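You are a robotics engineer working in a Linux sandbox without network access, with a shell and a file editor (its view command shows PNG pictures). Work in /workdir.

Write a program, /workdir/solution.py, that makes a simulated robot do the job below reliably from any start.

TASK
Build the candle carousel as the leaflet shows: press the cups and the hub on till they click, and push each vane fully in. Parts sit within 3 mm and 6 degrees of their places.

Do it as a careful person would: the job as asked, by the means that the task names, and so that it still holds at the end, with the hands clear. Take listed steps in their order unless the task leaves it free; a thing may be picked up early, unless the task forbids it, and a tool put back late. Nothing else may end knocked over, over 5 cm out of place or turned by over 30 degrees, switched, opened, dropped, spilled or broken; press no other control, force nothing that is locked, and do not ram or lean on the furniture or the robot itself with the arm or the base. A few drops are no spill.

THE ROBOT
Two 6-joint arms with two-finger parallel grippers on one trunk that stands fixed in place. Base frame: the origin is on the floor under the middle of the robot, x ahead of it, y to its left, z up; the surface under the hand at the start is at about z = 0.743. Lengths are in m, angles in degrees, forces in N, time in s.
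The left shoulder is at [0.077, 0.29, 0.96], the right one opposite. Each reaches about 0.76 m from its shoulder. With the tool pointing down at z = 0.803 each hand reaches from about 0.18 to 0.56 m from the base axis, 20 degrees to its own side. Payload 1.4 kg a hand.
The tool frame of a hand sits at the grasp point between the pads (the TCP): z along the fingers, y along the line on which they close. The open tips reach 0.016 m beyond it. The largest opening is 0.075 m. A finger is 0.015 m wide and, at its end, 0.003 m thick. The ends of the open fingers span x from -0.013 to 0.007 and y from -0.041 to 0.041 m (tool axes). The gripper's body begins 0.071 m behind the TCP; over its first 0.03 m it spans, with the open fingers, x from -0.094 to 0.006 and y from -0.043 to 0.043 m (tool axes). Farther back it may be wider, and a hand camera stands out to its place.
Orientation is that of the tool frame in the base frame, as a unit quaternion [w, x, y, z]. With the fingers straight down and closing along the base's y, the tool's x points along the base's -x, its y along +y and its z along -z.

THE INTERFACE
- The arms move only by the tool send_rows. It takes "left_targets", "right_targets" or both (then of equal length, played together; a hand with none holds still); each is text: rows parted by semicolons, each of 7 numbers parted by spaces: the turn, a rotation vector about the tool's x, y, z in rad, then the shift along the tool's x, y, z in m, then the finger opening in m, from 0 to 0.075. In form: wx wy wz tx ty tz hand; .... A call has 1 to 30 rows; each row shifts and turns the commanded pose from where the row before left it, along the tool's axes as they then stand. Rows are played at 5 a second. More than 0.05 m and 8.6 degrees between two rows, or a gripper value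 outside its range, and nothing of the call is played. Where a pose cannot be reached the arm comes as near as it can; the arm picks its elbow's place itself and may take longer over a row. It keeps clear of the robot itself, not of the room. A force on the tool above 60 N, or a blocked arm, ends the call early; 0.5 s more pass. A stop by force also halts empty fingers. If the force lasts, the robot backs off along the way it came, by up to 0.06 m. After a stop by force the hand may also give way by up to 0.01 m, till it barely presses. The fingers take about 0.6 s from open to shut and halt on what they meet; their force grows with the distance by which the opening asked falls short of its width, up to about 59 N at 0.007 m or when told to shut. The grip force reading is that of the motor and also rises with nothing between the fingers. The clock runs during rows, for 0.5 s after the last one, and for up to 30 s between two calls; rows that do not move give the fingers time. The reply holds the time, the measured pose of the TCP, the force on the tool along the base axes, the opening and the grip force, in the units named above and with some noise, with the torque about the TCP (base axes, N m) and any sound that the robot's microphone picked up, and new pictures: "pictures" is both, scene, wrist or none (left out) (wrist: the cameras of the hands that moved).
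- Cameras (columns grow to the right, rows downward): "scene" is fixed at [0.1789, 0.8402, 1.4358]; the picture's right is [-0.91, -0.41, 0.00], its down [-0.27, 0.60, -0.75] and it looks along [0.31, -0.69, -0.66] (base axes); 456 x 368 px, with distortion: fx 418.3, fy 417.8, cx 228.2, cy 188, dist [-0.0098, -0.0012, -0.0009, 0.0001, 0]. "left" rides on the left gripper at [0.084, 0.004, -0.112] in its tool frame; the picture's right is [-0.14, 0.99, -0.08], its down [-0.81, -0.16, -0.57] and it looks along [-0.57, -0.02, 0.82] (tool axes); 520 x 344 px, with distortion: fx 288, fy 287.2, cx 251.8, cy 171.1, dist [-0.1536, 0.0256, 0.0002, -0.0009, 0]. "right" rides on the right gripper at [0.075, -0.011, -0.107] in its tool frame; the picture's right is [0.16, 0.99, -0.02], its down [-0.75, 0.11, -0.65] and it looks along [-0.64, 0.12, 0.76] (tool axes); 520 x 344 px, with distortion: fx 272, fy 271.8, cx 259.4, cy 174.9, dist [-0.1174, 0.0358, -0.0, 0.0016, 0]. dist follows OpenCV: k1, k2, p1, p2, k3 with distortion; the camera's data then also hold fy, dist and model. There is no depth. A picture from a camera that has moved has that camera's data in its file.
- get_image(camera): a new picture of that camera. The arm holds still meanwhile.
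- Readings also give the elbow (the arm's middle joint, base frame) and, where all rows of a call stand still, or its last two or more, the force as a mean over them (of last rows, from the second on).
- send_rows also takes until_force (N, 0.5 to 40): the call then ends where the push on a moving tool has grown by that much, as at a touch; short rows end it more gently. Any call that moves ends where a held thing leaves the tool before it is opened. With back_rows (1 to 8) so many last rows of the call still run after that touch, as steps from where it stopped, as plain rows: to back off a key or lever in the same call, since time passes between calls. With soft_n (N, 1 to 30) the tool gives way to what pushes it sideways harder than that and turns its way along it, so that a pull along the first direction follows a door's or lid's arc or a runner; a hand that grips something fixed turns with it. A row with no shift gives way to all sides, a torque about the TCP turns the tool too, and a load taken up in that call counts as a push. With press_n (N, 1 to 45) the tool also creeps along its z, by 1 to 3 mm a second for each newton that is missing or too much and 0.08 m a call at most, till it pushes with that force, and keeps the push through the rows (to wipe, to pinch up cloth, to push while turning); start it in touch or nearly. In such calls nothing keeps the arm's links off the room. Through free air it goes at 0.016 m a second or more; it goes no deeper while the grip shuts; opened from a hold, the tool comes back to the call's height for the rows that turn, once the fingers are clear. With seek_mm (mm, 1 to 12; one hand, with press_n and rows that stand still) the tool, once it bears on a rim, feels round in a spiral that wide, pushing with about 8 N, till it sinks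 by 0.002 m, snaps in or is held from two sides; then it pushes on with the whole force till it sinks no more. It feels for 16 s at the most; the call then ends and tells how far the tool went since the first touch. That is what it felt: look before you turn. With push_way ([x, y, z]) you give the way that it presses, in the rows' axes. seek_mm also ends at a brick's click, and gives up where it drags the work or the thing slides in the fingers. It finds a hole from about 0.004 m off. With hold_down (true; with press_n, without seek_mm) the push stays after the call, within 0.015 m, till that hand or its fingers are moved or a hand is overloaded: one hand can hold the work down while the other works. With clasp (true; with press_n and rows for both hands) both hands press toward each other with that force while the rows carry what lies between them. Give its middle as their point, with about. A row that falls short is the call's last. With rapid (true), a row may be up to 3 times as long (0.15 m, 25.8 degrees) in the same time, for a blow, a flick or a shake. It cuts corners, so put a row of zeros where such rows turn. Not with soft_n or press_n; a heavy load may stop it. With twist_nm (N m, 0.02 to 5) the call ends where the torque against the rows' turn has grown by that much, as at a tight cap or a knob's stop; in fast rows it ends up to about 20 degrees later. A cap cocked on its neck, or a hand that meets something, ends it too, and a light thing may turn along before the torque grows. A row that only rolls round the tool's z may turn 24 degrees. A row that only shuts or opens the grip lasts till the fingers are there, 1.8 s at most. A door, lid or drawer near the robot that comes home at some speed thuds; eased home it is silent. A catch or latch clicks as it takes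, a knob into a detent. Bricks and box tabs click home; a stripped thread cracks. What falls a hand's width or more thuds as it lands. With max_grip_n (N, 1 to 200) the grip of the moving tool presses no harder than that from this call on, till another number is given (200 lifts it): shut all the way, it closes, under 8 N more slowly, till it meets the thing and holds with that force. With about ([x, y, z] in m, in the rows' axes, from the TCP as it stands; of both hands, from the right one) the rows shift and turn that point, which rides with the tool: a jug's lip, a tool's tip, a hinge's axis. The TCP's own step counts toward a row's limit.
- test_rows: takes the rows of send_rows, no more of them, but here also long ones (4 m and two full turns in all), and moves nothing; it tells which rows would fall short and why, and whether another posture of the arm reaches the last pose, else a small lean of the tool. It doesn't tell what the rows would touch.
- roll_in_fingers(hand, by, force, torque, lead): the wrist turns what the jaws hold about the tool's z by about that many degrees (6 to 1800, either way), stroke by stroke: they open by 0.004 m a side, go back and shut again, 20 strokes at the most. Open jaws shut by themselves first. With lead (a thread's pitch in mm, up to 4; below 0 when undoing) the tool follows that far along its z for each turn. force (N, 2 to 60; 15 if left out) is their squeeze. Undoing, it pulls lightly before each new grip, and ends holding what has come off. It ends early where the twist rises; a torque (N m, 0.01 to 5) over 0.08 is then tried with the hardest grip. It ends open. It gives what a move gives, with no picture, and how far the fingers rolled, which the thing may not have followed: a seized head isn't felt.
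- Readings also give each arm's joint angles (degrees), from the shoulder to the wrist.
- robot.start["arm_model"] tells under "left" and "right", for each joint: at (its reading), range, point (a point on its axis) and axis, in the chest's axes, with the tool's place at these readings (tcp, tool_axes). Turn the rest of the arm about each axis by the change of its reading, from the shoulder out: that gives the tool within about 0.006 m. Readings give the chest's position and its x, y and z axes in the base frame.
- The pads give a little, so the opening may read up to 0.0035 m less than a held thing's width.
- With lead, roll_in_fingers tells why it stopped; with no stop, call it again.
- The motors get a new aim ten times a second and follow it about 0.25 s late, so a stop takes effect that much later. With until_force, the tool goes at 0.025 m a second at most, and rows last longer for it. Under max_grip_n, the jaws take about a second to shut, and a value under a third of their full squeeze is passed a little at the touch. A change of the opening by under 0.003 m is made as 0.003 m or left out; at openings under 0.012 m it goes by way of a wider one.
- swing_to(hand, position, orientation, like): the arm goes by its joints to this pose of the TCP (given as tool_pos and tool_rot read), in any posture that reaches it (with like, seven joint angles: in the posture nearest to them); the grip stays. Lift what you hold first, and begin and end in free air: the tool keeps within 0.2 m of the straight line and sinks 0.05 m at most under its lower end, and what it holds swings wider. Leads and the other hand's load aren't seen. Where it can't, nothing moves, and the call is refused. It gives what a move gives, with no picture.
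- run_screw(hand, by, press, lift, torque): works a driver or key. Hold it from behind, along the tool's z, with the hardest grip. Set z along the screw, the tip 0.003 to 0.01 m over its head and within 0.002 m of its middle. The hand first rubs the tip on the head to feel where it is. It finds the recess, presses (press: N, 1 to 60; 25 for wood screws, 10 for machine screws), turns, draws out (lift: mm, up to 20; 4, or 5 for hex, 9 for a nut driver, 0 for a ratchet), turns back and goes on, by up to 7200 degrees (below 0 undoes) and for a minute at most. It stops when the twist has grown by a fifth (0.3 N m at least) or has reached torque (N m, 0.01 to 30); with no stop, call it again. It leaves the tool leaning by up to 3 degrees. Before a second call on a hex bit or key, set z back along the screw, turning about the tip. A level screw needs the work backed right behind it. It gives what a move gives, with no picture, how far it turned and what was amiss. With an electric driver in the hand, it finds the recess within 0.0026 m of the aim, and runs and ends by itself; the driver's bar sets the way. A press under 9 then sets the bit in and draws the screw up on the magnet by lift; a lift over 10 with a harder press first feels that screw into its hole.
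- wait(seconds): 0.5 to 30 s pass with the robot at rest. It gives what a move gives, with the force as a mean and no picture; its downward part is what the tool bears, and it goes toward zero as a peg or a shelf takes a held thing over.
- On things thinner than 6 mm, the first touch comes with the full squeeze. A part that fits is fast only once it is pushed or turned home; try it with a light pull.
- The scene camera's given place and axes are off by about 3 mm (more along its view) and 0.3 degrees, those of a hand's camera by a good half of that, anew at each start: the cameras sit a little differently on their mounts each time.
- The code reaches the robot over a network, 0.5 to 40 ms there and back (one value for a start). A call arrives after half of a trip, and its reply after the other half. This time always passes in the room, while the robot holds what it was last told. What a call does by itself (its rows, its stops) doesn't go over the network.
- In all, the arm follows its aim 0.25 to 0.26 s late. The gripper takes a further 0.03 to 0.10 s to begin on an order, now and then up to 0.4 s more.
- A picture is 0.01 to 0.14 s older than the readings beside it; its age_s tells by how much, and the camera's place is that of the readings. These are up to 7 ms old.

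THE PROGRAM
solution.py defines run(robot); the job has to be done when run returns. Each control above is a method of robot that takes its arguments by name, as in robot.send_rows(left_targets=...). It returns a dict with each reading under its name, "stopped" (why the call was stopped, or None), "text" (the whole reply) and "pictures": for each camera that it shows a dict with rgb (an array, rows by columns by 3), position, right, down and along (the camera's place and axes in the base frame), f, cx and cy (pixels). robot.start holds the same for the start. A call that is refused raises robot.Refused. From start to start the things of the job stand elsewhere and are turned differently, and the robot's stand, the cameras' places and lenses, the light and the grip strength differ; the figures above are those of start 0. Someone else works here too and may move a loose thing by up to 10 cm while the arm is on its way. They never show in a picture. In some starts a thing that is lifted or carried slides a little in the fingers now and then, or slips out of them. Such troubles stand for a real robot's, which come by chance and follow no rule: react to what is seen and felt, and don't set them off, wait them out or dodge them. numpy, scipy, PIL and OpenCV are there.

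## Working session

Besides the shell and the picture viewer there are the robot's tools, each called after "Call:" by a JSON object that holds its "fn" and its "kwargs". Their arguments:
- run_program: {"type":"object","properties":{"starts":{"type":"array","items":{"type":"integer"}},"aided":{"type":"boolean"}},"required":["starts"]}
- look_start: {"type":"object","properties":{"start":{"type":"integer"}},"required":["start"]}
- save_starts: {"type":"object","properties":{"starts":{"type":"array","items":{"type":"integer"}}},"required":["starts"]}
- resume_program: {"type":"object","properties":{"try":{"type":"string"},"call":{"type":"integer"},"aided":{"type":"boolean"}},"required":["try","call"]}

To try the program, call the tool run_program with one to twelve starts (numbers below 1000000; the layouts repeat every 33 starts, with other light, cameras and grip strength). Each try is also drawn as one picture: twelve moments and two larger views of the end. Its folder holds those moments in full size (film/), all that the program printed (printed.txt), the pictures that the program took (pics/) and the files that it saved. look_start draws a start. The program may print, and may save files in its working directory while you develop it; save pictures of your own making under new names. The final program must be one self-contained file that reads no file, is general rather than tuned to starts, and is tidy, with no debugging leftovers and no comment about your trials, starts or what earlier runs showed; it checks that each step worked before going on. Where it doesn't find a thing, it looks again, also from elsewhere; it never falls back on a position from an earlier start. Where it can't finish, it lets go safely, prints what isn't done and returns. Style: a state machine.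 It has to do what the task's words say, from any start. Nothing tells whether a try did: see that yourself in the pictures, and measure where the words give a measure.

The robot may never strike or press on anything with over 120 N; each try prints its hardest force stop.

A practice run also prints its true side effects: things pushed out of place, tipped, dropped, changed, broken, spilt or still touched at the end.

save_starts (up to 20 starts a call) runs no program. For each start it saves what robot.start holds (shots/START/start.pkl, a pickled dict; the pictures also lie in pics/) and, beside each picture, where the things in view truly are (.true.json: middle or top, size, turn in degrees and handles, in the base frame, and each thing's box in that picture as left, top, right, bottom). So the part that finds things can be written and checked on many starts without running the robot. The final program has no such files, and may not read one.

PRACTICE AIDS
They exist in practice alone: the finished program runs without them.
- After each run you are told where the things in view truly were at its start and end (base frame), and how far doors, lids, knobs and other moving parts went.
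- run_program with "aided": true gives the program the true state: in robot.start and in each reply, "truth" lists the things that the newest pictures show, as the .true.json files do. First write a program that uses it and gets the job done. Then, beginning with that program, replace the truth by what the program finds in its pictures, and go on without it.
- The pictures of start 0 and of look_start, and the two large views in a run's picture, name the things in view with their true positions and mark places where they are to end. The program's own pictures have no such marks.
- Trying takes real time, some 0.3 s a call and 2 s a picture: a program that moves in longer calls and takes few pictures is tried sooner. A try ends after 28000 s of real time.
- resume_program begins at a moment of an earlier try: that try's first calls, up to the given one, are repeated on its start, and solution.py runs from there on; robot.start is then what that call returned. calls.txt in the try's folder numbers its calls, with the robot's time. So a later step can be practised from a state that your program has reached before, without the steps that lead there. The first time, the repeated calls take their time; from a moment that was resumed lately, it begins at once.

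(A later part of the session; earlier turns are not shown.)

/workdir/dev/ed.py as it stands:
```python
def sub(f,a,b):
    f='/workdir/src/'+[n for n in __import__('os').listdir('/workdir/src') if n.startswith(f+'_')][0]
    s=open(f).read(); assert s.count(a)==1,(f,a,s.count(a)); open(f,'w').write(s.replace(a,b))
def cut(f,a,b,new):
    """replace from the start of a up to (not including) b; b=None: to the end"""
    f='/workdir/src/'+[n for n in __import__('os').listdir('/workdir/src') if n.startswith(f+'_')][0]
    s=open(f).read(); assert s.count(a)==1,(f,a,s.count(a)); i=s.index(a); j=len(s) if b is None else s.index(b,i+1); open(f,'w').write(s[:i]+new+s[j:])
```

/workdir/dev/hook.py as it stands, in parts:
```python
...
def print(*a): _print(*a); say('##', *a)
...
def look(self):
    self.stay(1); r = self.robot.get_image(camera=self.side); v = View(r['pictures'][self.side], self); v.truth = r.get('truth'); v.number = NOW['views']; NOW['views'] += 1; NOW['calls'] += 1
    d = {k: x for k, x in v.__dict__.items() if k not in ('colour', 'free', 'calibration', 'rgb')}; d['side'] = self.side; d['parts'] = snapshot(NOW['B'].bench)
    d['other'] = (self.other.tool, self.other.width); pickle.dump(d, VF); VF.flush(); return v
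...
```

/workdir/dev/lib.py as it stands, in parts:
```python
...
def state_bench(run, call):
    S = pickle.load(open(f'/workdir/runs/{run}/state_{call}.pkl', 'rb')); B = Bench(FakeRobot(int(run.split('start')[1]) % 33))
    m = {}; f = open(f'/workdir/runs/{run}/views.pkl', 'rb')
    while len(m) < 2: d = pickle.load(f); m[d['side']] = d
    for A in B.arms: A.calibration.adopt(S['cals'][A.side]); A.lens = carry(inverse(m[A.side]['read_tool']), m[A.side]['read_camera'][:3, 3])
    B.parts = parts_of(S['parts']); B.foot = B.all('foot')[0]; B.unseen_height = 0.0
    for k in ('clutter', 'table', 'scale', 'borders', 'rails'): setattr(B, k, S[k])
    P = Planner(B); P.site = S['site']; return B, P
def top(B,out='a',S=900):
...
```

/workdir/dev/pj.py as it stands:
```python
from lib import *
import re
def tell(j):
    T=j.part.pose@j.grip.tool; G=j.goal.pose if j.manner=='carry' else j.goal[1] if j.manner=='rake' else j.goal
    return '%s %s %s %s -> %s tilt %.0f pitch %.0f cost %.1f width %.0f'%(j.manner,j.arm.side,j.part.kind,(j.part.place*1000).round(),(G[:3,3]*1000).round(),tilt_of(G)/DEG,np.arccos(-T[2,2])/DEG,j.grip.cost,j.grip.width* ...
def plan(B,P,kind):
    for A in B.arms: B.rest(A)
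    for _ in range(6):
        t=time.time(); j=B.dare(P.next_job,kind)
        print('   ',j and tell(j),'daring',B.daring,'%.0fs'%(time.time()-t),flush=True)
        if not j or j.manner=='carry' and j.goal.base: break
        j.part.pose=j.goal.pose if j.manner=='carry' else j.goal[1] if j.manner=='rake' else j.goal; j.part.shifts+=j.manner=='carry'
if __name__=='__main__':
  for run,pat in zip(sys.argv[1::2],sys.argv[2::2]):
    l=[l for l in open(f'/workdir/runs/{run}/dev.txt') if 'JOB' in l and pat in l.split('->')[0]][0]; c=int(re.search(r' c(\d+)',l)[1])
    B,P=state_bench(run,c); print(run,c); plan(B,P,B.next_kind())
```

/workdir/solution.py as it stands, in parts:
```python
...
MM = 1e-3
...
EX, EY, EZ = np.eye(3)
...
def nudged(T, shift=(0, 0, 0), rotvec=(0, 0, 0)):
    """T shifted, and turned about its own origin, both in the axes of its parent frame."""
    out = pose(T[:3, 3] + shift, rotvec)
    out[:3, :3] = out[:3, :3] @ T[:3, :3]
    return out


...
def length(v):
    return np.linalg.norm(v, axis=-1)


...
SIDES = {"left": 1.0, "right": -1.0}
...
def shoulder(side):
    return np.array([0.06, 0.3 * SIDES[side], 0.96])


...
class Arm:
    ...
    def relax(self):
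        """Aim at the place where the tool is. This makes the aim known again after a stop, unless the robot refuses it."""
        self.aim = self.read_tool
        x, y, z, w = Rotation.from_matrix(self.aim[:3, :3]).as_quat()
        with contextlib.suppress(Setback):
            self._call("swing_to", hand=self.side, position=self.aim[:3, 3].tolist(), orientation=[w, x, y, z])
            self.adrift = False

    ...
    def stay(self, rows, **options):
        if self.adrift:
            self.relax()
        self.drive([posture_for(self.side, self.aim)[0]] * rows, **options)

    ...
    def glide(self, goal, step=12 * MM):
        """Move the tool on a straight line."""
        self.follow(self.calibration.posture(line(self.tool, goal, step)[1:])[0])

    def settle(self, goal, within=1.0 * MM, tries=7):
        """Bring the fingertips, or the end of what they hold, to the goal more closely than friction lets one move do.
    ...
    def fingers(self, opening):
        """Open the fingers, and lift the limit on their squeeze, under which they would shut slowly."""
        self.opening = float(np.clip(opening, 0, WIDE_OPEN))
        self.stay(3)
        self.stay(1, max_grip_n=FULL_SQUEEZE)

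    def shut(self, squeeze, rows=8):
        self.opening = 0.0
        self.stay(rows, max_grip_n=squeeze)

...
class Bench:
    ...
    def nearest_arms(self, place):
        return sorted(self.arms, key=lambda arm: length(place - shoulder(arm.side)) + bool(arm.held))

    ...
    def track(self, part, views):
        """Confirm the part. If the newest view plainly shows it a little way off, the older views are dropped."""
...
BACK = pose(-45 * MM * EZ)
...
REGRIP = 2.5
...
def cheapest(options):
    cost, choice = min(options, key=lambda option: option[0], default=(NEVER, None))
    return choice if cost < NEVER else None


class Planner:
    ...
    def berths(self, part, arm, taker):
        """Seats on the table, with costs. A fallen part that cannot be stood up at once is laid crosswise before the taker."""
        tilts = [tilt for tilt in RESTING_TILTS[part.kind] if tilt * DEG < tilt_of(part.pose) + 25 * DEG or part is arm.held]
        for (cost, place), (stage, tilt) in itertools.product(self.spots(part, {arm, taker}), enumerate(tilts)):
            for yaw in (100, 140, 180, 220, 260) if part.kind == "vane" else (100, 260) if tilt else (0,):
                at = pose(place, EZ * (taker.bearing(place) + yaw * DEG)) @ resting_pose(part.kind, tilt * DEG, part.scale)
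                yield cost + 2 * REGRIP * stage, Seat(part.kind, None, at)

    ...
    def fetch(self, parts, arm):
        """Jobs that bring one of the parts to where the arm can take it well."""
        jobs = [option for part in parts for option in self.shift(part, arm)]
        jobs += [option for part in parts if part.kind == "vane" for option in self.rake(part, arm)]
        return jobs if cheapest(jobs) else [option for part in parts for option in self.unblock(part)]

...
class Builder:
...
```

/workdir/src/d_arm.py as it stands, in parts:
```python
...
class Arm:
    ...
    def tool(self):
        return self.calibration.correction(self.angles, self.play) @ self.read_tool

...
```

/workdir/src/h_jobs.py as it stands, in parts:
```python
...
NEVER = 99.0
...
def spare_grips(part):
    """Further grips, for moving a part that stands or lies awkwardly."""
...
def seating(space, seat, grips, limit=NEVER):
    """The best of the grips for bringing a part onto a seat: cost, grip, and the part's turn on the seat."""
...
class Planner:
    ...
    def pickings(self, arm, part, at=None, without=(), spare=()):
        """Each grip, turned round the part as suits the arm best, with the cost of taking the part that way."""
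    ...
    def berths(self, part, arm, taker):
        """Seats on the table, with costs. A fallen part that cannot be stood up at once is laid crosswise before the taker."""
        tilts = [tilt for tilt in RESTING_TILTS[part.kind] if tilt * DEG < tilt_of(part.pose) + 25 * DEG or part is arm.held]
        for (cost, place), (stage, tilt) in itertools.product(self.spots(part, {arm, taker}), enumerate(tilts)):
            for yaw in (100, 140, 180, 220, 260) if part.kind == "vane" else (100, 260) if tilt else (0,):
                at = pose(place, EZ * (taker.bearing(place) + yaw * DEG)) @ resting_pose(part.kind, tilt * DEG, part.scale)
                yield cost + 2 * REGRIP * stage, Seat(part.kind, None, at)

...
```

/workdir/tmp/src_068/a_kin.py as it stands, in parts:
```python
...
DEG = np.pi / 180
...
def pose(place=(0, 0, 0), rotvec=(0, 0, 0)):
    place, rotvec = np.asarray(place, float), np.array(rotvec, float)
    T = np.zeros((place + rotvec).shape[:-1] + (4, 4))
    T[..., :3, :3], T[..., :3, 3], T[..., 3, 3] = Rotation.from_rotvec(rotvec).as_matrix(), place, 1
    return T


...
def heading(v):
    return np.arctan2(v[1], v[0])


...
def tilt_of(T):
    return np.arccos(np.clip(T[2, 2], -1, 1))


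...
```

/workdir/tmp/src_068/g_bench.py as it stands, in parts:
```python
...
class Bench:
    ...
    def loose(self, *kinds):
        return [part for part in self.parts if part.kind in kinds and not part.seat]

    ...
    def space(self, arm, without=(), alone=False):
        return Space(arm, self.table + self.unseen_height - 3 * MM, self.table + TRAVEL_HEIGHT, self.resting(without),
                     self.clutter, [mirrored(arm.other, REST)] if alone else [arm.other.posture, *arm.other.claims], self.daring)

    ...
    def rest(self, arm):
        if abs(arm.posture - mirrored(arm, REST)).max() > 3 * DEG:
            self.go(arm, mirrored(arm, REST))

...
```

Call:
{"fn": "run_program", "kwargs": {"starts": [14,47,80,179,212,245,278,254], "aided": true}}

```text
start 14: the program ran to its end; ended at 627 s after 456 calls; force stops 0; side effects: none; picture: runs/070_start14/film.png
truly, at the start (base frame, m): carousel foot middle [0.604, -0.062, 0.786], turned -77.0 degrees; carousel spindle middle [0.691, -0.323, 0.852], turned -147.0 degrees; little fir middle [0.759, -0.059, 0.78], turned -105.0 degrees; little fir middle [0.616, -0.21, 0.78], turned -113.0 degrees; little fir middle [0.434, 0.397, 0.78], turned -129.0 degrees; red candle middle [0.398, 0.35, 0.783], turned 94.0 degrees; red candle middle [0.523, -0.27, 0.783], turned -116.0 degrees; red candle middle [0.485, 0.434, 0.783], turned -20.0 degrees; red candle middle [0.501, -0.238, 0.783], turned 39.0 degrees; fan vane middle [0.512, 0.335, 0.765], turned -87.0 degrees; fan vane middle [0.579, 0.339, 0.765], turned -87.0 degrees; fan vane middle [0.646, 0.343, 0.765], turned -87.0 degrees; fan vane middle [0.519, 0.205, 0.765], turned -87.0 degrees; fan vane middle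 [0.586, 0.209, 0.765], turned -87.0 degrees; fan vane middle [0.653, 0.213, 0.765], turned -87.0 degrees; candle cup middle [0.394, -0.168, 0.763], turned 135.0 degrees
truly, at the end (base frame, m): carousel foot middle [0.424, -0.083, 0.786], turned -59.0 degrees; carousel spindle middle [0.691, -0.323, 0.852], turned -147.0 degrees; little fir middle [0.765, -0.068, 0.78], turned -99.0 degrees; little fir middle [0.616, -0.21, 0.78], turned -113.0 degrees; little fir middle [0.434, 0.397, 0.78], turned -129.0 degrees; red candle middle [0.398, 0.35, 0.783], turned 94.0 degrees; red candle middle [0.523, -0.27, 0.783], turned -116.0 degrees; red candle middle [0.485, 0.434, 0.783], turned -20.0 degrees; red candle middle [0.501, -0.238, 0.783], turned 39.0 degrees; fan vane middle [0.512, 0.335, 0.765], turned -87.0 degrees; fan vane middle [0.579, 0.339, 0.765], turned -87.0 degrees; fan vane middle [0.646, 0.343, 0.765], turned -87.0 degrees; fan vane middle [0.519, 0.205, 0.765], turned -87.0 degrees; fan vane middle [0.586, 0.209, 0.765], turned -87.0 degrees; fan vane middle [0.653, 0.213, 0.765], turned -87.0 degrees; candle cup middle [0.531, -0.359, 0.763], turned 117.0 degrees
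Setback in 'grasp': stopped in row 5 (right hand): the held thing left the tool; the commanded pose is now the measured one
Setback in 'grasp': the fingers closed to 0 mm, which does not suit the fir
Setback in 'grasp': stopped in row 6 (right hand): the held thing left the tool; the commanded pose is now the measured one
Setback in 'lift': stopped in row 4 (right hand): the held thing left the tool; the commanded pose is now the measured one
Setback in 'grasp': stopped in row 6 (right hand): the held thing left the tool; the commanded pose is now the measured one
Setback in 'grasp': the fingers closed to 0 mm, which does not suit the fir
Setback in 'grasp': the fingers closed to 0 mm, which does not suit the fir
Setback in 'grasp': stopped in row 6 (right hand): the held thing left the tool; the commanded pose is now the measured one
Setback in 'grasp': stopped in row 1 (right hand): the held thing left the tool; the commanded pose is now the measured one
Setback in 'grasp': the fingers closed to 1 mm, which does not suit the fir
Not done: 1 x fir not fitted.

start 47: the program ran to its end; ended at 441 s after 280 calls; force stops 0; side effects: none; picture: runs/070_start47/film.png
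truly, at the start (base frame, m): carousel foot middle [0.604, -0.062, 0.786], turned -77.0 degrees; carousel spindle middle [0.691, -0.323, 0.852], turned -147.0 degrees; little fir middle [0.759, -0.059, 0.78], turned -105.0 degrees; little fir middle [0.616, -0.21, 0.78], turned -113.0 degrees; little fir middle [0.434, 0.397, 0.78], turned -129.0 degrees; red candle middle [0.398, 0.349, 0.783], turned 94.0 degrees; red candle middle [0.523, -0.27, 0.783], turned -116.0 degrees; red candle middle [0.485, 0.433, 0.783], turned -20.0 degrees; red candle middle [0.501, -0.238, 0.783], turned 39.0 degrees; fan vane middle [0.512, 0.335, 0.765], turned -87.0 degrees; fan vane middle [0.579, 0.339, 0.765], turned -87.0 degrees; fan vane middle [0.646, 0.343, 0.765], turned -87.0 degrees; fan vane middle [0.519, 0.205, 0.765], turned -87.0 degrees; fan vane middle [0.586, 0.209, 0.765], turned -87.0 degrees; fan vane middle [0.654, 0.213, 0.765], turned -87.0 degrees; candle cup middle [0.394, -0.168, 0.763], turned 135.0 degrees
truly, at the end (base frame, m): carousel foot middle [0.428, -0.081, 0.786], turned -60.0 degrees; carousel spindle middle [0.691, -0.323, 0.852], turned -147.0 degrees; little fir middle [0.455, -0.503, 0.78], turned -155.0 degrees; little fir middle [0.616, -0.21, 0.78], turned -113.0 degrees; little fir middle [0.434, 0.397, 0.78], turned -129.0 degrees; red candle middle [0.398, 0.349, 0.783], turned 94.0 degrees; red candle middle [0.523, -0.27, 0.783], turned -116.0 degrees; red candle middle [0.485, 0.433, 0.783], turned -20.0 degrees; red candle middle [0.501, -0.238, 0.783], turned 39.0 degrees; fan vane middle [0.512, 0.335, 0.765], turned -87.0 degrees; fan vane middle [0.579, 0.339, 0.765], turned -87.0 degrees; fan vane middle [0.646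, 0.343, 0.765], turned -87.0 degrees; fan vane middle [0.519, 0.205, 0.765], turned -87.0 degrees; fan vane middle [0.586, 0.209, 0.765], turned -87.0 degrees; fan vane middle [0.654, 0.213, 0.765], turned -87.0 degrees; candle cup middle [0.532, -0.361, 0.763], turned 113.0 degrees
Setback in 'approach': a cup is not where it was
Setback in 'grasp': the fingers closed to 22 mm, which does not suit the fir
The carousel is built.

start 80: the program ran to its end; ended at 299 s after 215 calls; force stops 0; side effects: none; picture: runs/070_start80/film.png
truly, at the start (base frame, m): carousel foot middle [0.604, -0.062, 0.786], turned -77.0 degrees; carousel spindle middle [0.691, -0.323, 0.852], turned -147.0 degrees; little fir middle [0.759, -0.059, 0.78], turned -105.0 degrees; little fir middle [0.616, -0.21, 0.78], turned -113.0 degrees; little fir middle [0.434, 0.397, 0.78], turned -129.0 degrees; red candle middle [0.398, 0.349, 0.783], turned 94.0 degrees; red candle middle [0.523, -0.27, 0.783], turned -116.0 degrees; red candle middle [0.485, 0.433, 0.783], turned -20.0 degrees; red candle middle [0.501, -0.238, 0.783], turned 39.0 degrees; fan vane middle [0.512, 0.335, 0.765], turned -87.0 degrees; fan vane middle [0.579, 0.339, 0.765], turned -87.0 degrees; fan vane middle [0.646, 0.343, 0.765], turned -87.0 degrees; fan vane middle [0.519, 0.205, 0.765], turned -87.0 degrees; fan vane middle [0.586, 0.209, 0.765], turned -87.0 degrees; fan vane middle [0.654, 0.213, 0.765], turned -87.0 degrees; candle cup middle [0.394, -0.168, 0.763], turned 135.0 degrees
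truly, at the end (base frame, m): carousel foot middle [0.427, -0.081, 0.786], turned -59.0 degrees; carousel spindle middle [0.691, -0.323, 0.852], turned -147.0 degrees; little fir middle [0.555, -0.451, 0.78], turned -122.0 degrees; little fir middle [0.616, -0.21, 0.78], turned -113.0 degrees; little fir middle [0.434, 0.397, 0.78], turned -129.0 degrees; red candle middle [0.398, 0.349, 0.783], turned 94.0 degrees; red candle middle [0.523, -0.27, 0.783], turned -116.0 degrees; red candle middle [0.485, 0.433, 0.783], turned -20.0 degrees; red candle middle [0.501, -0.238, 0.783], turned 39.0 degrees; fan vane middle [0.512, 0.335, 0.765], turned -87.0 degrees; fan vane middle [0.579, 0.339, 0.765], turned -87.0 degrees; fan vane middle [0.646, 0.343, 0.765], turned -87.0 degrees; fan vane middle [0.519, 0.205, 0.765], turned -87.0 degrees; fan vane middle [0.586, 0.209, 0.765], turned -87.0 degrees; fan vane middle [0.654, 0.213, 0.765], turned -87.0 degrees; candle cup middle [0.53, -0.36, 0.763], turned 114.0 degrees
The carousel is built.

start 179: the program ran to its end; ended at 293 s after 210 calls; force stops 0; side effects: none; picture: runs/070_start179/film.png
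truly, at the start (base frame, m): carousel foot middle [0.604, -0.062, 0.786], turned -77.0 degrees; carousel spindle middle [0.691, -0.323, 0.852], turned -147.0 degrees; little fir middle [0.759, -0.059, 0.78], turned -105.0 degrees; little fir middle [0.616, -0.21, 0.78], turned -113.0 degrees; little fir middle [0.434, 0.397, 0.78], turned -129.0 degrees; red candle middle [0.398, 0.349, 0.783], turned 94.0 degrees; red candle middle [0.523, -0.27, 0.783], turned -116.0 degrees; red candle middle [0.485, 0.433, 0.783], turned -20.0 degrees; red candle middle [0.501, -0.238, 0.783], turned 39.0 degrees; fan vane middle [0.512, 0.335, 0.765], turned -87.0 degrees; fan vane middle [0.579, 0.339, 0.765], turned -87.0 degrees; fan vane middle [0.646, 0.343, 0.765], turned -87.0 degrees; fan vane middle [0.519, 0.205, 0.765], turned -87.0 degrees; fan vane middle [0.586, 0.209, 0.765], turned -87.0 degrees; fan vane middle [0.654, 0.213, 0.765], turned -87.0 degrees; candle cup middle [0.394, -0.168, 0.763], turned 135.0 degrees
truly, at the end (base frame, m): carousel foot middle [0.425, -0.082, 0.786], turned -60.0 degrees; carousel spindle middle [0.691, -0.323, 0.852], turned -147.0 degrees; little fir middle [0.552, -0.451, 0.78], turned -122.0 degrees; little fir middle [0.616, -0.21, 0.78], turned -113.0 degrees; little fir middle [0.434, 0.397, 0.78], turned -129.0 degrees; red candle middle [0.398, 0.349, 0.783], turned 94.0 degrees; red candle middle [0.523, -0.27, 0.783], turned -116.0 degrees; red candle middle [0.485, 0.433, 0.783], turned -20.0 degrees; red candle middle [0.501, -0.238, 0.783], turned 39.0 degrees; fan vane middle [0.512, 0.335, 0.765], turned -87.0 degrees; fan vane middle [0.579, 0.339, 0.765], turned -87.0 degrees; fan vane middle [0.646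, 0.343, 0.765], turned -87.0 degrees; fan vane middle [0.519, 0.205, 0.765], turned -87.0 degrees; fan vane middle [0.586, 0.209, 0.765], turned -87.0 degrees; fan vane middle [0.654, 0.213, 0.765], turned -87.0 degrees; candle cup middle [0.528, -0.36, 0.763], turned 115.0 degrees
The carousel is built.

start 212: the program ran to its end; ended at 290 s after 207 calls; force stops 0; side effects: none; picture: runs/070_start212/film.png
truly, at the start (base frame, m): carousel foot middle [0.604, -0.062, 0.786], turned -77.0 degrees; carousel spindle middle [0.691, -0.323, 0.852], turned -147.0 degrees; little fir middle [0.759, -0.059, 0.78], turned -105.0 degrees; little fir middle [0.616, -0.21, 0.78], turned -113.0 degrees; little fir middle [0.434, 0.397, 0.78], turned -129.0 degrees; red candle middle [0.398, 0.35, 0.783], turned 94.0 degrees; red candle middle [0.523, -0.27, 0.783], turned -116.0 degrees; red candle middle [0.485, 0.434, 0.783], turned -20.0 degrees; red candle middle [0.501, -0.238, 0.783], turned 39.0 degrees; fan vane middle [0.512, 0.335, 0.765], turned -87.0 degrees; fan vane middle [0.579, 0.339, 0.765], turned -87.0 degrees; fan vane middle [0.646, 0.343, 0.765], turned -87.0 degrees; fan vane middle [0.519, 0.205, 0.765], turned -87.0 degrees; fan vane middle [0.586, 0.209, 0.765], turned -87.0 degrees; fan vane middle [0.653, 0.213, 0.765], turned -87.0 degrees; candle cup middle [0.394, -0.168, 0.763], turned 135.0 degrees
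truly, at the end (base frame, m): carousel foot middle [0.427, -0.081, 0.786], turned -59.0 degrees; carousel spindle middle [0.691, -0.323, 0.852], turned -147.0 degrees; little fir middle [0.54, -0.452, 0.78], turned -152.0 degrees; little fir middle [0.616, -0.21, 0.78], turned -113.0 degrees; little fir middle [0.434, 0.397, 0.78], turned -129.0 degrees; red candle middle [0.398, 0.35, 0.783], turned 94.0 degrees; red candle middle [0.523, -0.27, 0.783], turned -116.0 degrees; red candle middle [0.485, 0.434, 0.783], turned -20.0 degrees; red candle middle [0.501, -0.238, 0.783], turned 39.0 degrees; fan vane middle [0.512, 0.335, 0.765], turned -87.0 degrees; fan vane middle [0.579, 0.339, 0.765], turned -87.0 degrees; fan vane middle [0.646, 0.343, 0.765], turned -87.0 degrees; fan vane middle [0.519, 0.205, 0.765], turned -87.0 degrees; fan vane middle [0.586, 0.209, 0.765], turned -87.0 degrees; fan vane middle [0.653, 0.213, 0.765], turned -87.0 degrees; candle cup middle [0.529, -0.363, 0.763], turned 112.0 degrees
The carousel is built.

start 245: the program ran to its end; ended at 5336 s after 3409 calls; force stops 0; side effects: none; picture: runs/070_start245/film.png
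truly, at the start (base frame, m): carousel foot middle [0.604, -0.062, 0.786], turned -77.0 degrees; carousel spindle middle [0.691, -0.323, 0.852], turned -147.0 degrees; little fir middle [0.759, -0.059, 0.78], turned -105.0 degrees; little fir middle [0.616, -0.21, 0.78], turned -113.0 degrees; little fir middle [0.434, 0.397, 0.78], turned -129.0 degrees; red candle middle [0.398, 0.349, 0.783], turned 94.0 degrees; red candle middle [0.523, -0.27, 0.783], turned -116.0 degrees; red candle middle [0.485, 0.433, 0.783], turned -20.0 degrees; red candle middle [0.501, -0.238, 0.783], turned 39.0 degrees; fan vane middle [0.512, 0.335, 0.765], turned -87.0 degrees; fan vane middle [0.579, 0.339, 0.765], turned -87.0 degrees; fan vane middle [0.646, 0.343, 0.765], turned -87.0 degrees; fan vane middle [0.519, 0.205, 0.765], turned -87.0 degrees; fan vane middle [0.586, 0.209, 0.765], turned -87.0 degrees; fan vane middle [0.654, 0.213, 0.765], turned -87.0 degrees; candle cup middle [0.394, -0.168, 0.763], turned 135.0 degrees
truly, at the end (base frame, m): carousel foot middle [0.425, -0.083, 0.786], turned -59.0 degrees; carousel spindle middle [0.691, -0.323, 0.852], turned -147.0 degrees; little fir middle [0.401, -0.265, 0.76], turned 162.0 degrees; little fir middle [0.616, -0.21, 0.78], turned -113.0 degrees; little fir middle [0.434, 0.397, 0.78], turned -129.0 degrees; red candle middle [0.398, 0.349, 0.783], turned 94.0 degrees; red candle middle [0.523, -0.27, 0.783], turned -116.0 degrees; red candle middle [0.485, 0.433, 0.783], turned -20.0 degrees; red candle middle [0.501, -0.238, 0.783], turned 39.0 degrees; fan vane middle [0.512, 0.335, 0.765], turned -87.0 degrees; fan vane middle [0.579, 0.339, 0.765], turned -87.0 degrees; fan vane middle [0.646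, 0.343, 0.765], turned -87.0 degrees; fan vane middle [0.519, 0.205, 0.765], turned -87.0 degrees; fan vane middle [0.586, 0.209, 0.765], turned -87.0 degrees; fan vane middle [0.654, 0.213, 0.765], turned -87.0 degrees; candle cup middle [0.53, -0.361, 0.763], turned 118.0 degrees
Setback in 'grasp': stopped in row 1 (right hand): the held thing left the tool; the commanded pose is now the measured one
Setback in 'grasp': the fingers closed to 0 mm, which does not suit the fir
Setback in 'lift': stopped in row 4 (right hand): the held thing left the tool; the commanded pose is now the measured one
Setback in 'grasp': the fingers closed to 0 mm, which does not suit the fir
Setback in 'grasp': the fingers closed to 0 mm, which does not suit the fir
Setback in 'grasp': the fingers closed to 0 mm, which does not suit the fir
Not done: 1 x fir not fitted.

start 278: the program ran to its end; ended at 295 s after 206 calls; force stops 0; side effects: none; picture: runs/070_start278/film.png
truly, at the start (base frame, m): carousel foot middle [0.604, -0.062, 0.786], turned -77.0 degrees; carousel spindle middle [0.691, -0.323, 0.852], turned -147.0 degrees; little fir middle [0.759, -0.059, 0.78], turned -105.0 degrees; little fir middle [0.616, -0.21, 0.78], turned -113.0 degrees; little fir middle [0.434, 0.397, 0.78], turned -129.0 degrees; red candle middle [0.398, 0.35, 0.783], turned 94.0 degrees; red candle middle [0.523, -0.27, 0.783], turned -116.0 degrees; red candle middle [0.485, 0.434, 0.783], turned -20.0 degrees; red candle middle [0.501, -0.238, 0.783], turned 39.0 degrees; fan vane middle [0.512, 0.335, 0.765], turned -87.0 degrees; fan vane middle [0.579, 0.339, 0.765], turned -87.0 degrees; fan vane middle [0.646, 0.343, 0.765], turned -87.0 degrees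; fan vane middle [0.519, 0.205, 0.765], turned -87.0 degrees; fan vane middle [0.586, 0.209, 0.765], turned -87.0 degrees; fan vane middle [0.653, 0.213, 0.765], turned -87.0 degrees; candle cup middle [0.394, -0.168, 0.763], turned 135.0 degrees
truly, at the end (base frame, m): carousel foot middle [0.427, -0.082, 0.786], turned -59.0 degrees; carousel spindle middle [0.691, -0.323, 0.852], turned -147.0 degrees; little fir middle [0.54, -0.452, 0.78], turned -151.0 degrees; little fir middle [0.616, -0.21, 0.78], turned -113.0 degrees; little fir middle [0.434, 0.397, 0.78], turned -129.0 degrees; red candle middle [0.523, -0.27, 0.783], turned -116.0 degrees; red candle middle [0.485, 0.434, 0.783], turned -20.0 degrees; red candle middle [0.501, -0.238, 0.783], turned 39.0 degrees; fan vane middle [0.579, 0.339, 0.765], turned -87.0 degrees; fan vane middle [0.646, 0.343, 0.765], turned -87.0 degrees; candle cup middle [0.527, -0.362, 0.763], turned 113.0 degrees; candle cup middle [0.456, -0.43, 0.763], turned 87.0 degrees; candle cup middle [0.387, -0.529, 0.763], turned -16.0 degrees; candle cup middle [0.438, -0.326, 0.763], turned -16.0 degrees; fan hub middle [0.398, 0.082, 0.775], turned 99.0 degrees; blue lead middle [0.456, 0.55, 0.751]
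The carousel is built.

start 254: the program ran to its end; ended at 257 s after 182 calls; force stops 0; side effects: none; picture: runs/070_start254/film.png
truly, at the start (base frame, m): carousel foot middle [0.549, 0.023, 0.777], turned -88.0 degrees; carousel spindle middle [0.629, -0.233, 0.843], turned -159.0 degrees; little fir middle [0.453, 0.531, 0.771], turned -173.0 degrees; little fir middle [0.355, -0.147, 0.771], turned 169.0 degrees; little fir middle [0.418, 0.415, 0.771], turned 157.0 degrees; red candle middle [0.737, 0.007, 0.774], turned -28.0 degrees; red candle middle [0.457, -0.151, 0.774], turned 21.0 degrees; red candle middle [0.356, -0.219, 0.774], turned 82.0 degrees; red candle middle [0.402, 0.563, 0.774], turned 90.0 degrees; fan vane middle [0.545, 0.37, 0.756], turned -82.0 degrees; fan vane middle [0.603, 0.378, 0.756], turned -82.0 degrees; fan vane middle [0.661, 0.386, 0.756], turned -82.0 degrees; fan vane middle [0.562, 0.243, 0.756], turned -82.0 degrees; fan vane middle [0.62, 0.251, 0.756], turned -82.0 degrees; fan vane middle [0.678, 0.258, 0.756], turned -82.0 degrees; candle cup middle [0.335, 0.043, 0.754], turned 174.0 degrees
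truly, at the end (base frame, m): carousel foot middle [0.402, -0.021, 0.777], turned -49.0 degrees; carousel spindle middle [0.629, -0.233, 0.843], turned -159.0 degrees; little fir middle [0.453, 0.531, 0.771], turned -173.0 degrees; little fir middle [0.355, -0.147, 0.771], turned 169.0 degrees; little fir middle [0.418, 0.415, 0.771], turned 157.0 degrees; red candle middle [0.453, 0.169, 0.774], turned -1.0 degrees; red candle middle [0.457, -0.151, 0.774], turned 21.0 degrees; red candle middle [0.356, -0.219, 0.774], turned 82.0 degrees; red candle middle [0.402, 0.563, 0.774], turned 90.0 degrees; fan vane middle [0.545, 0.37, 0.756], turned -82.0 degrees; fan vane middle [0.603, 0.378, 0.756], turned -82.0 degrees; fan vane middle [0.661, 0.386, 0.756], turned -82.0 degrees; fan vane middle [0.562, 0.243, 0.756], turned -82.0 degrees; fan vane middle [0.62, 0.251, 0.756], turned -82.0 degrees; fan vane middle [0.678, 0.258, 0.756], turned -82.0 degrees; candle cup middle [0.482, -0.299, 0.754], turned 116.0 degrees
The carousel is built.
```

```bash
cd /workdir; grep -v "^      fit\|recover\|search" runs/070_start14/dev.txt | sed -n '/right fir/,$p' | head -24 | cut -c1-150; echo; for s in 47 80 179 212 278; do grep -A9 "right fir" runs/070_start$s/dev.txt | grep "JOB\|grasp\|approach" | cut -c1-150; grep "^  carry" runs/070_start$s/dev.txt | tail -1; done
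```

```text
choose t245 c182 JOB carry right fir [760.7 -58.9 750.9] -> [ 450.  -500.   749.9] pitch 67 cost 5.4
  approach t258 c193 miss [-0.   0.8  0.5]
   !! 261.0 {'stopped in row 5 (right hand)': 'the held thing left the tool; the commanded pose is now the measured one'}
## Setback in 'grasp': stopped in row 5 (right hand): the held thing left the tool; the commanded pose is now the measured one
choose t265 c197 JOB carry right fir [759.3 -58.5 751.2] -> [ 540.  -450.   749.9] pitch 67 cost 5.6
  approach t279 c213 miss [-0.1 -0.8  0.1]
## Setback in 'grasp': the fingers closed to 0 mm, which does not suit the fir
choose t316 c237 JOB carry right fir [761.  -73.2 751.1] -> [ 450.  -500.   749.9] pitch 67 cost 5.7
  approach t334 c250 miss [ 0.8 -0.5 -0.2]
   !! 337.2 {'stopped in row 6 (right hand)': 'the held thing left the tool; the commanded pose is now the measured one'}
## Setback in 'grasp': stopped in row 6 (right hand): the held thing left the tool; the commanded pose is now the measured one
choose t341 c254 JOB carry right fir [759.4 -74.3 752. ] -> [ 450.  -500.   749.9] pitch 67 cost 5.1
  approach t355 c270 miss [-2.1  0.   0.1]
  grasp t358 c271 width 17.7 of 17.1
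   !! 360.2 {'stopped in row 4 (right hand)': 'the held thing left the tool; the commanded pose is now the measured one'}
## Setback in 'lift': stopped in row 4 (right hand): the held thing left the tool; the commanded pose is now the measured one
choose t392 c295 JOB carry right fir [762.  -64.9 751.1] -> [ 450.  -500.   749.9] pitch 67 cost 6.0
  approach t411 c307 miss [-0.2  0.6 -0.1]
   !! 413.8 {'stopped in row 6 (right hand)': 'the held thing left the tool; the commanded pose is now the measured one'}
## Setback in 'grasp': stopped in row 6 (right hand): the held thing left the tool; the commanded pose is now the measured one
choose t417 c311 JOB carry right fir [761.7 -64.9 751.3] -> [ 450.  -500.   749.9] pitch 67 cost 5.8
  approach t428 c322 miss [-1.  -0.2 -0.1]
## Setback in 'grasp': the fingers closed to 0 mm, which does not suit the fir
choose t464 c346 JOB carry right fir [761.3 -63.9 750.7] -> [ 450.  -500.   749.9] pitch 67 cost 5.5

choose t323 c210 JOB carry right fir [761.  -57.6 752. ] -> [ 450.  -500.   750.1] pitch 67 cost 5.6
  approach t344 c223 miss [-0.5  0.   0.1]
## Setback in 'grasp': the fingers closed to 22 mm, which does not suit the fir
choose t382 c249 JOB carry right fir [760.4 -58.5 752.8] -> [ 450.  -500.   750.1] pitch 67 cost 5.5
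  approach t400 c259 miss [ 0.4 -0.4  0.4]
  grasp t403 c260 width 19.2 of 17.2
  carry t414 c265 hold [-2.7  0.5 -3.1] [ 0.5  1.7 -0.2]
choose t246 c183 JOB carry right fir [761.3 -58.2 751.6] -> [ 550.  -450.   750.3] pitch 67 cost 5.5
  approach t259 c193 miss [-0.6  0.6  0. ]
  grasp t263 c194 width 16.8 of 17.2
  carry t273 c199 hold [ 1.1  0.8 -0.4] [ 0.5  1.4 -1.3]
choose t241 c178 JOB carry right fir [762.  -58.8 752. ] -> [ 550.  -450.   749.7] pitch 67 cost 5.5
  approach t254 c189 miss [ 0.1 -0.7  0.1]
  grasp t257 c190 width 18.7 of 17.2
  carry t268 c195 hold [-2.5  1.1  0.4] [ 0.1  1.  -0.2]
choose t238 c174 JOB carry right fir [760.  -58.1 753.3] -> [ 540.  -450.   752.4] pitch 67 cost 5.4
  approach t250 c185 miss [-0.5  0.5 -0.4]
  grasp t254 c186 width 18.2 of 17.1
  carry t265 c192 hold [-1.2  0.4 -0.1] [ 0.3  1.2 -1.8]
choose t244 c175 JOB carry right fir [760.6 -58.  754.7] -> [ 540.  -450.   752.3] pitch 67 cost 5.4
  approach t257 c185 miss [0.6 0.5 0.1]
  grasp t260 c186 width 17.4 of 17.1
  carry t270 c191 hold [-0.5  0.2 -1.8] [0.5 1.  0.2]
```

```bash
cd /workdir && grep -v "^      fit\|recover\|search\|release\|lift t\|set_down" runs/070_start245/dev.txt | sed -n '/right fir/,$p' | sed -n 16,52p | cut -c1-150; grep "JOB" runs/070_start245/dev.txt | tail -8 | cut -c1-150
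```

```text
choose t435 c305 JOB carry right fir [740.8   0.1 752. ] -> [390.  190.  750.6] pitch 67 cost 6.1
  approach t457 c321 miss [-0.3 -0.8  0.1]
## Setback in 'grasp': the fingers closed to 0 mm, which does not suit the fir
choose t514 c347 JOB carry right fir [742.9  -1.1 752.1] -> [ 450.  -500.   750.6] pitch 70 cost 7.0
  approach t536 c363 miss [-2.8 -0.2 -0.4]
## Setback in 'grasp': the fingers closed to 0 mm, which does not suit the fir
choose t572 c387 JOB carry right fir [713.7 -10.3 771.8] -> [ 401.3 -236.9  770.4] pitch 54 cost 4.1
  approach t599 c403 miss [ 1.8 -0.6 -0.2]
  grasp t602 c404 width 27.4 of 29.2
  carry t611 c409 hold [ 0.   0.5 -0.4] [ 0.2 -2.1  0.2]
  review t627 c421 
choose t627 c421 JOB carry right fir [ 402.4 -238.8  769.6] -> [ 401.3 -236.9  770.4] pitch 49 cost 2.0
  approach t649 c432 miss [-0.2 -0.9 -0.1]
  grasp t651 c433 width 27.0 of 29.2
  carry t657 c438 hold [-0.6  0.5 -0.3] [ 0.  -2.4  0.8]
  review t673 c450 
choose t673 c450 JOB carry right fir [ 402.5 -237.9  769.8] -> [ 401.3 -236.9  770.4] pitch 50 cost 1.6
  approach t695 c460 miss [0.4 0.7 0.5]
  grasp t697 c461 width 27.4 of 29.2
  carry t702 c466 hold [-0.7  0.1 -1.9] [-1.1 -1.8 -2.7]
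  review t719 c478 
choose t719 c478 JOB carry right fir [ 403.1 -238.2  769.9] -> [ 401.3 -236.9  770.4] pitch 50 cost 1.9
  approach t741 c489 miss [-0.7  0.8 -0.2]
  grasp t743 c490 width 27.0 of 29.2
  carry t749 c495 hold [-0.4  0.4  0.2] [-0.2 -2.5 -0.8]
  review t766 c507 
choose t766 c507 JOB carry right fir [ 404.  -237.3  770.2] -> [ 401.3 -236.9  770.4] pitch 11 cost 2.7
  approach t786 c518 miss [-0.4  0.9 -0.1]
  grasp t788 c519 width 27.0 of 29.2
  carry t794 c524 hold [-0.4  0.3  1.1] [ 0.5  0.  -0.7]
  review t813 c537 
choose t813 c537 JOB carry right fir [ 397.4 -236.2  769.5] -> [ 401.3 -236.9  770.4] pitch 11 cost 2.7
  approach t835 c548 miss [0.3 0.4 0.3]
  grasp t837 c549 width 27.0 of 29.2
  carry t843 c554 hold [-1.   0.9  1.4] [-0.2  0.1  0.1]
  review t862 c567 
choose t862 c567 JOB carry right fir [ 406.5 -237.1  769.7] -> [ 401.3 -236.9  770.4] pitch 10 cost 3.0
choose t4957 c3159 JOB carry right fir [ 403.1 -236.7  769.7] -> [ 401.3 -236.9  770.4] pitch 49 cost 1.5
choose t4999 c3188 JOB carry right fir [ 405.3 -236.9  769.9] -> [ 401.3 -236.9  770.4] pitch 49 cost 1.9
choose t5044 c3219 JOB carry right fir [ 402.9 -237.1  770. ] -> [ 401.3 -236.9  770.4] pitch 12 cost 2.8
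choose t5090 c3250 JOB carry right fir [ 399.6 -236.1  769.5] -> [ 401.3 -236.9  770.4] pitch 5 cost 3.0
choose t5140 c3281 JOB carry right fir [ 397.8 -235.3  769.9] -> [ 401.3 -236.9  770.4] pitch 50 cost 2.1
choose t5185 c3311 JOB carry right fir [ 403.3 -236.2  770.1] -> [ 401.3 -236.9  770.4] pitch 49 cost 1.6
choose t5231 c3343 JOB carry right fir [ 403.5 -236.1  769.8] -> [ 401.3 -236.9  770.4] pitch 4 cost 2.7
choose t5278 c3373 JOB carry right fir [ 397.2 -236.7  769.9] -> [ 401.3 -236.9  770.4] pitch 13 cost 2.9
```

```bash
cd /workdir/dev && cat > t3.py <<'EOF'
from pj import *
B,P=state_bench('070_start245',421)
for A in B.arms: B.rest(A)
f=[p for p in B.loose('fir') if p.fallen][0]; print(f.place, tilt_of(f.pose)/DEG, heading(f.pose[:3,2])/DEG)
cv2.imwrite('/workdir/tmp/a.png',top(B,S=600))
for A in B.arms:
    G=P.pickings(A,f,spare=spare_grips(f)); sp=B.space(A,[f],True)
    rp=lambda g: np.arccos(-g.tool[2,2])/DEG*np.sign(-g.tool[2,0])
    print(A.side,[('%.0f:%.0f:%.1f'%(g.width*1000,rp(g),g.cost)) for g in G if g.cost<NEVER])
    for extra,berth in P.berths(f,A,B.arms[1]):
        if tilt_of(berth.pose)<DEG:
            c,g,_=seating(sp,berth,G); print('  ',berth.pose[:2,3],'%.1f %.1f %.0f again %.1f'%(extra,c,rp(g),min(g.cost for g in P.pickings(B.arms[1],f,berth.pose))))
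EOF
OMP_NUM_THREADS=1 timeout 300 python3 t3.py
```

```text
[ 0.4  -0.24  0.77] 104.11707549946993 -95.0908741467997
left ['29:148:4.6']
   [0.41 0.19] 3.5 99.0 148 again 0.1
   [0.51 0.08] 3.9 99.0 148 again 0.0
   [0.56 0.06] 4.9 99.0 148 again 0.1
   [0.42 0.24] 5.2 99.0 148 again 0.2
   [ 0.4  -0.26] 5.7 99.0 148 again 0.0
   [0.58 0.01] 6.0 99.0 148 again 0.1
   [0.61 0.05] 6.3 99.0 148 again 0.2
   [ 0.61 -0.03] 7.1 99.0 148 again 0.1
right ['29:-55:1.5', '29:64:3.1', '29:67:2.5', '29:70:2.2', '29:-132:2.7', '29:-124:2.7', '29:-116:2.6', '29:-108:2.6', '29:-100:2.7', '29:-92:2.7', '29:-84:2.8', '29:-76:2.8', '29:-68:2.9', '29:-60:3.1', '29:-52:3.4', '29:68:4.3', '29:76:4.2', '29:84:2.8', '29:92:2.8', '29:100:2.8', '29:108:2.8', '29:116:2.8', '29:124:3.1', '29:132:3.8', '29:140:5.1']
   [ 0.4  -0.26] 1.9 99.0 -55 again 0.0
   [ 0.59 -0.4 ] 2.5 99.0 -55 again 0.0
   [ 0.6  -0.14] 2.8 99.0 -55 again 0.0
   [ 0.65 -0.1 ] 2.9 99.0 -55 again 0.1
   [0.41 0.19] 3.3 99.0 -55 again 0.1
   [ 0.64 -0.05] 3.4 99.0 -55 again 0.1
   [0.51 0.08] 3.4 99.0 -55 again 0.0
   [0.57 0.06] 3.6 99.0 -55 again 0.1
```

View /workdir/tmp/a.png

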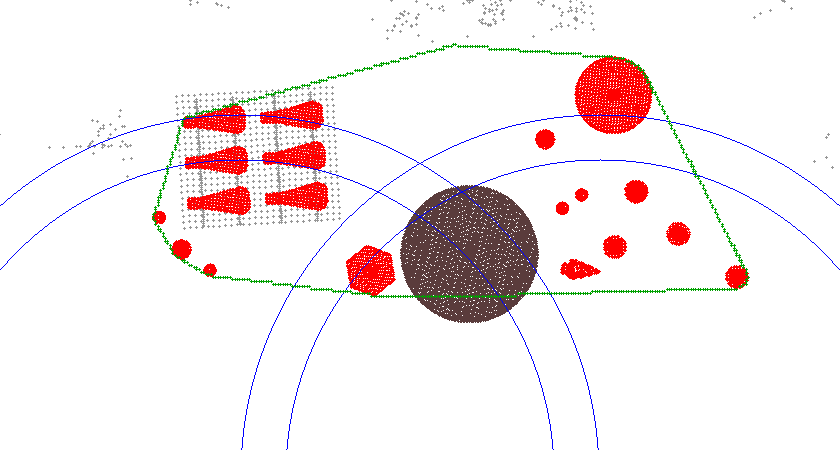

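```bash
cd /workdir/dev && cat > _e.py <<'EOF'
from ed import *
sub('h', '''        """Seats on the table, with costs. A fallen part that cannot be stood up at once is laid crosswise before the taker."""''',
'''        """Seats on the table, with costs. A fallen part that cannot be stood up is laid crosswise before the taker, each time elsewhere."""''')
sub('h', 'yield cost + 2 * REGRIP * stage, Seat', 'yield cost + REGRIP * stage * (2 + 2 * part.shifts * self.bench.random.random()), Seat')
EOF
python3 _e.py; cat > t3.py <<'EOF'
from pj import *
B,P=state_bench('070_start245',421)
f=[p for p in B.loose('fir') if p.fallen][0]; f.shifts=1
P.options = lambda kind, parts: [(1, lambda: cheapest(P.fetch([f], B.nearest_arms(f.place)[0])))] * f.fallen
plan(B,P,'fir')
EOF
OMP_NUM_THREADS=1 timeout 200 python3 t3.py
cat > x14.py <<'EOF'

MOST_JOBS = 7
def run(robot):
    b = Builder(robot); B = b.bench; P = b.planner; done = []
    far = lambda: [p for p in B.loose('fir') if min(length((p.place - shoulder(s))[:2]) for s in SIDES) > 0.7 and not done]
    B.undone = lambda: {p.kind: 1 for p in far()}
    P.options = lambda kind, parts: [(1, lambda: cheapest(P.fetch(far(), B.nearest_arms(far()[0].place)[0])))]
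    grasp = b.grasp
    def trial():
        if b.part.kind != 'fir': return grasp()
        A, f = b.arm, b.part; done.append(1); tool = b.job.grip.tool
        for sq, dz in ((3, -7), (6, -7), (3, 0), (6, 0), (10, -7), (15, -7), (15, 0)):
            T = nudged(f.pose @ tool, dz * MM * EZ); out = []
            try:
                A.settle(T); A.shut(sq, 12); out.append(A.width); A.stay(10); out.append(A.width); out.append((A.tool - T)[2, 3])
                A.glide(nudged(T, 25 * MM * EZ), 6 * MM); A.stay(25); out.append(A.width)
                z = [t['centre'][2] for t in (lambda t: t.get('things') if isinstance(t, dict) else t)(A.look().truth) if 'fir' in t['name'] and t['centre'][0] > 0.7]; out += z
                A.glide(T, 3 * MM)
            except Setback as s: out.append(-0.001); A.relax()
            print(sq, dz, np.array(out) * 1000)
            A.fingers(0.04); A.glide(T @ BACK); B.track(f, [A.look()])
        return b.finish
    b.grasp = trial; b.audit = b.finish; b.run()
EOF
cd .. && cat src/*.py dev/hook.py dev/x14.py > solution.py
```

```text
    carry right fir [ 402. -239.  770.] -> [ 590. -423.  770.] tilt 105 pitch 49 cost 1.5 width 29 daring 0.0 5s
    carry right fir [ 590. -423.  770.] -> [ 598. -378.  770.] tilt 105 pitch 52 cost 2.6 width 29 daring 0.0 3s
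    carry right fir [ 598. -378.  770.] -> [528.  65. 770.] tilt 105 pitch 52 cost 2.6 width 29 daring 0.0 3s
    carry left fir [528.  65. 770.] -> [420. 217. 770.] tilt 105 pitch 13 cost 2.5 width 29 daring 0.0 2s
    carry left fir [420. 217. 770.] -> [420. 217. 770.] tilt 105 pitch 3 cost 2.7 width 29 daring 0.0 2s
    carry left fir [420. 217. 770.] -> [524.  99. 770.] tilt 105 pitch 3 cost 2.7 width 29 daring 0.0 1s
```

Call:
{"fn": "run_program", "kwargs": {"starts": [14,245], "aided": true}}

```text
start 14: the program ran to its end; ended at 309 s after 226 calls; force stops 0; side effects: none; picture: runs/071_start14/film.png
truly, at the start (base frame, m): carousel foot middle [0.604, -0.062, 0.786], turned -77.0 degrees; carousel spindle middle [0.691, -0.323, 0.852], turned -147.0 degrees; little fir middle [0.759, -0.059, 0.78], turned -105.0 degrees; little fir middle [0.616, -0.21, 0.78], turned -113.0 degrees; little fir middle [0.434, 0.397, 0.78], turned -129.0 degrees; red candle middle [0.398, 0.35, 0.783], turned 94.0 degrees; red candle middle [0.523, -0.27, 0.783], turned -116.0 degrees; red candle middle [0.485, 0.434, 0.783], turned -20.0 degrees; red candle middle [0.501, -0.238, 0.783], turned 39.0 degrees; fan vane middle [0.512, 0.335, 0.765], turned -87.0 degrees; fan vane middle [0.579, 0.339, 0.765], turned -87.0 degrees; fan vane middle [0.646, 0.343, 0.765], turned -87.0 degrees; fan vane middle [0.519, 0.205, 0.765], turned -87.0 degrees; fan vane middle [0.586, 0.209, 0.765], turned -87.0 degrees; fan vane middle [0.653, 0.213, 0.765], turned -87.0 degrees; candle cup middle [0.394, -0.168, 0.763], turned 135.0 degrees
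truly, at the end (base frame, m): carousel foot middle [0.425, -0.084, 0.786], turned -59.0 degrees; carousel spindle middle [0.691, -0.323, 0.852], turned -147.0 degrees; little fir middle [0.692, -0.103, 0.76], turned 71.0 degrees; little fir middle [0.616, -0.21, 0.78], turned -113.0 degrees; little fir middle [0.434, 0.397, 0.78], turned -129.0 degrees; red candle middle [0.398, 0.35, 0.783], turned 94.0 degrees; red candle middle [0.523, -0.27, 0.783], turned -116.0 degrees; red candle middle [0.485, 0.434, 0.783], turned -20.0 degrees; red candle middle [0.501, -0.238, 0.783], turned 39.0 degrees; fan vane middle [0.512, 0.335, 0.765], turned -87.0 degrees; fan vane middle [0.579, 0.339, 0.765], turned -87.0 degrees; fan vane middle [0.646, 0.343, 0.765], turned -87.0 degrees; fan vane middle [0.519, 0.205, 0.765], turned -87.0 degrees; fan vane middle [0.586, 0.209, 0.765], turned -87.0 degrees; fan vane middle [0.653, 0.213, 0.765], turned -87.0 degrees; candle cup middle [0.529, -0.362, 0.763], turned 120.0 degrees
3 -7 [16.8 16.8  6.5 -1. ]
Setback in 'trial': a fir is not where it was
The carousel is built.

start 245: the program ran to its end; ended at 345 s after 232 calls; force stops 0; side effects: none; picture: runs/071_start245/film.png
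truly, at the start (base frame, m): carousel foot middle [0.604, -0.062, 0.786], turned -77.0 degrees; carousel spindle middle [0.691, -0.323, 0.852], turned -147.0 degrees; little fir middle [0.759, -0.059, 0.78], turned -105.0 degrees; little fir middle [0.616, -0.21, 0.78], turned -113.0 degrees; little fir middle [0.434, 0.397, 0.78], turned -129.0 degrees; red candle middle [0.398, 0.349, 0.783], turned 94.0 degrees; red candle middle [0.523, -0.27, 0.783], turned -116.0 degrees; red candle middle [0.485, 0.433, 0.783], turned -20.0 degrees; red candle middle [0.501, -0.238, 0.783], turned 39.0 degrees; fan vane middle [0.512, 0.335, 0.765], turned -87.0 degrees; fan vane middle [0.579, 0.339, 0.765], turned -87.0 degrees; fan vane middle [0.646, 0.343, 0.765], turned -87.0 degrees; fan vane middle [0.519, 0.205, 0.765], turned -87.0 degrees; fan vane middle [0.586, 0.209, 0.765], turned -87.0 degrees; fan vane middle [0.654, 0.213, 0.765], turned -87.0 degrees; candle cup middle [0.394, -0.168, 0.763], turned 135.0 degrees
truly, at the end (base frame, m): carousel foot middle [0.425, -0.082, 0.786], turned -59.0 degrees; carousel spindle middle [0.691, -0.323, 0.852], turned -147.0 degrees; little fir middle [0.783, -0.112, 0.76], turned 176.0 degrees; little fir middle [0.616, -0.21, 0.78], turned -113.0 degrees; little fir middle [0.434, 0.397, 0.78], turned -129.0 degrees; red candle middle [0.398, 0.349, 0.783], turned 94.0 degrees; red candle middle [0.523, -0.27, 0.783], turned -116.0 degrees; red candle middle [0.485, 0.433, 0.783], turned -20.0 degrees; red candle middle [0.501, -0.238, 0.783], turned 39.0 degrees; fan vane middle [0.512, 0.335, 0.765], turned -87.0 degrees; fan vane middle [0.579, 0.339, 0.765], turned -87.0 degrees; fan vane middle [0.646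, 0.343, 0.765], turned -87.0 degrees; fan vane middle [0.519, 0.205, 0.765], turned -87.0 degrees; fan vane middle [0.586, 0.209, 0.765], turned -87.0 degrees; fan vane middle [0.654, 0.213, 0.765], turned -87.0 degrees; candle cup middle [0.432, -0.259, 0.763], turned 136.0 degrees
Setback in 'approach': a cup is not where it was
3 -7 [17.  17.   7.7 -1. ]
Setback in 'trial': a fir is not where it was
The carousel is built.
```

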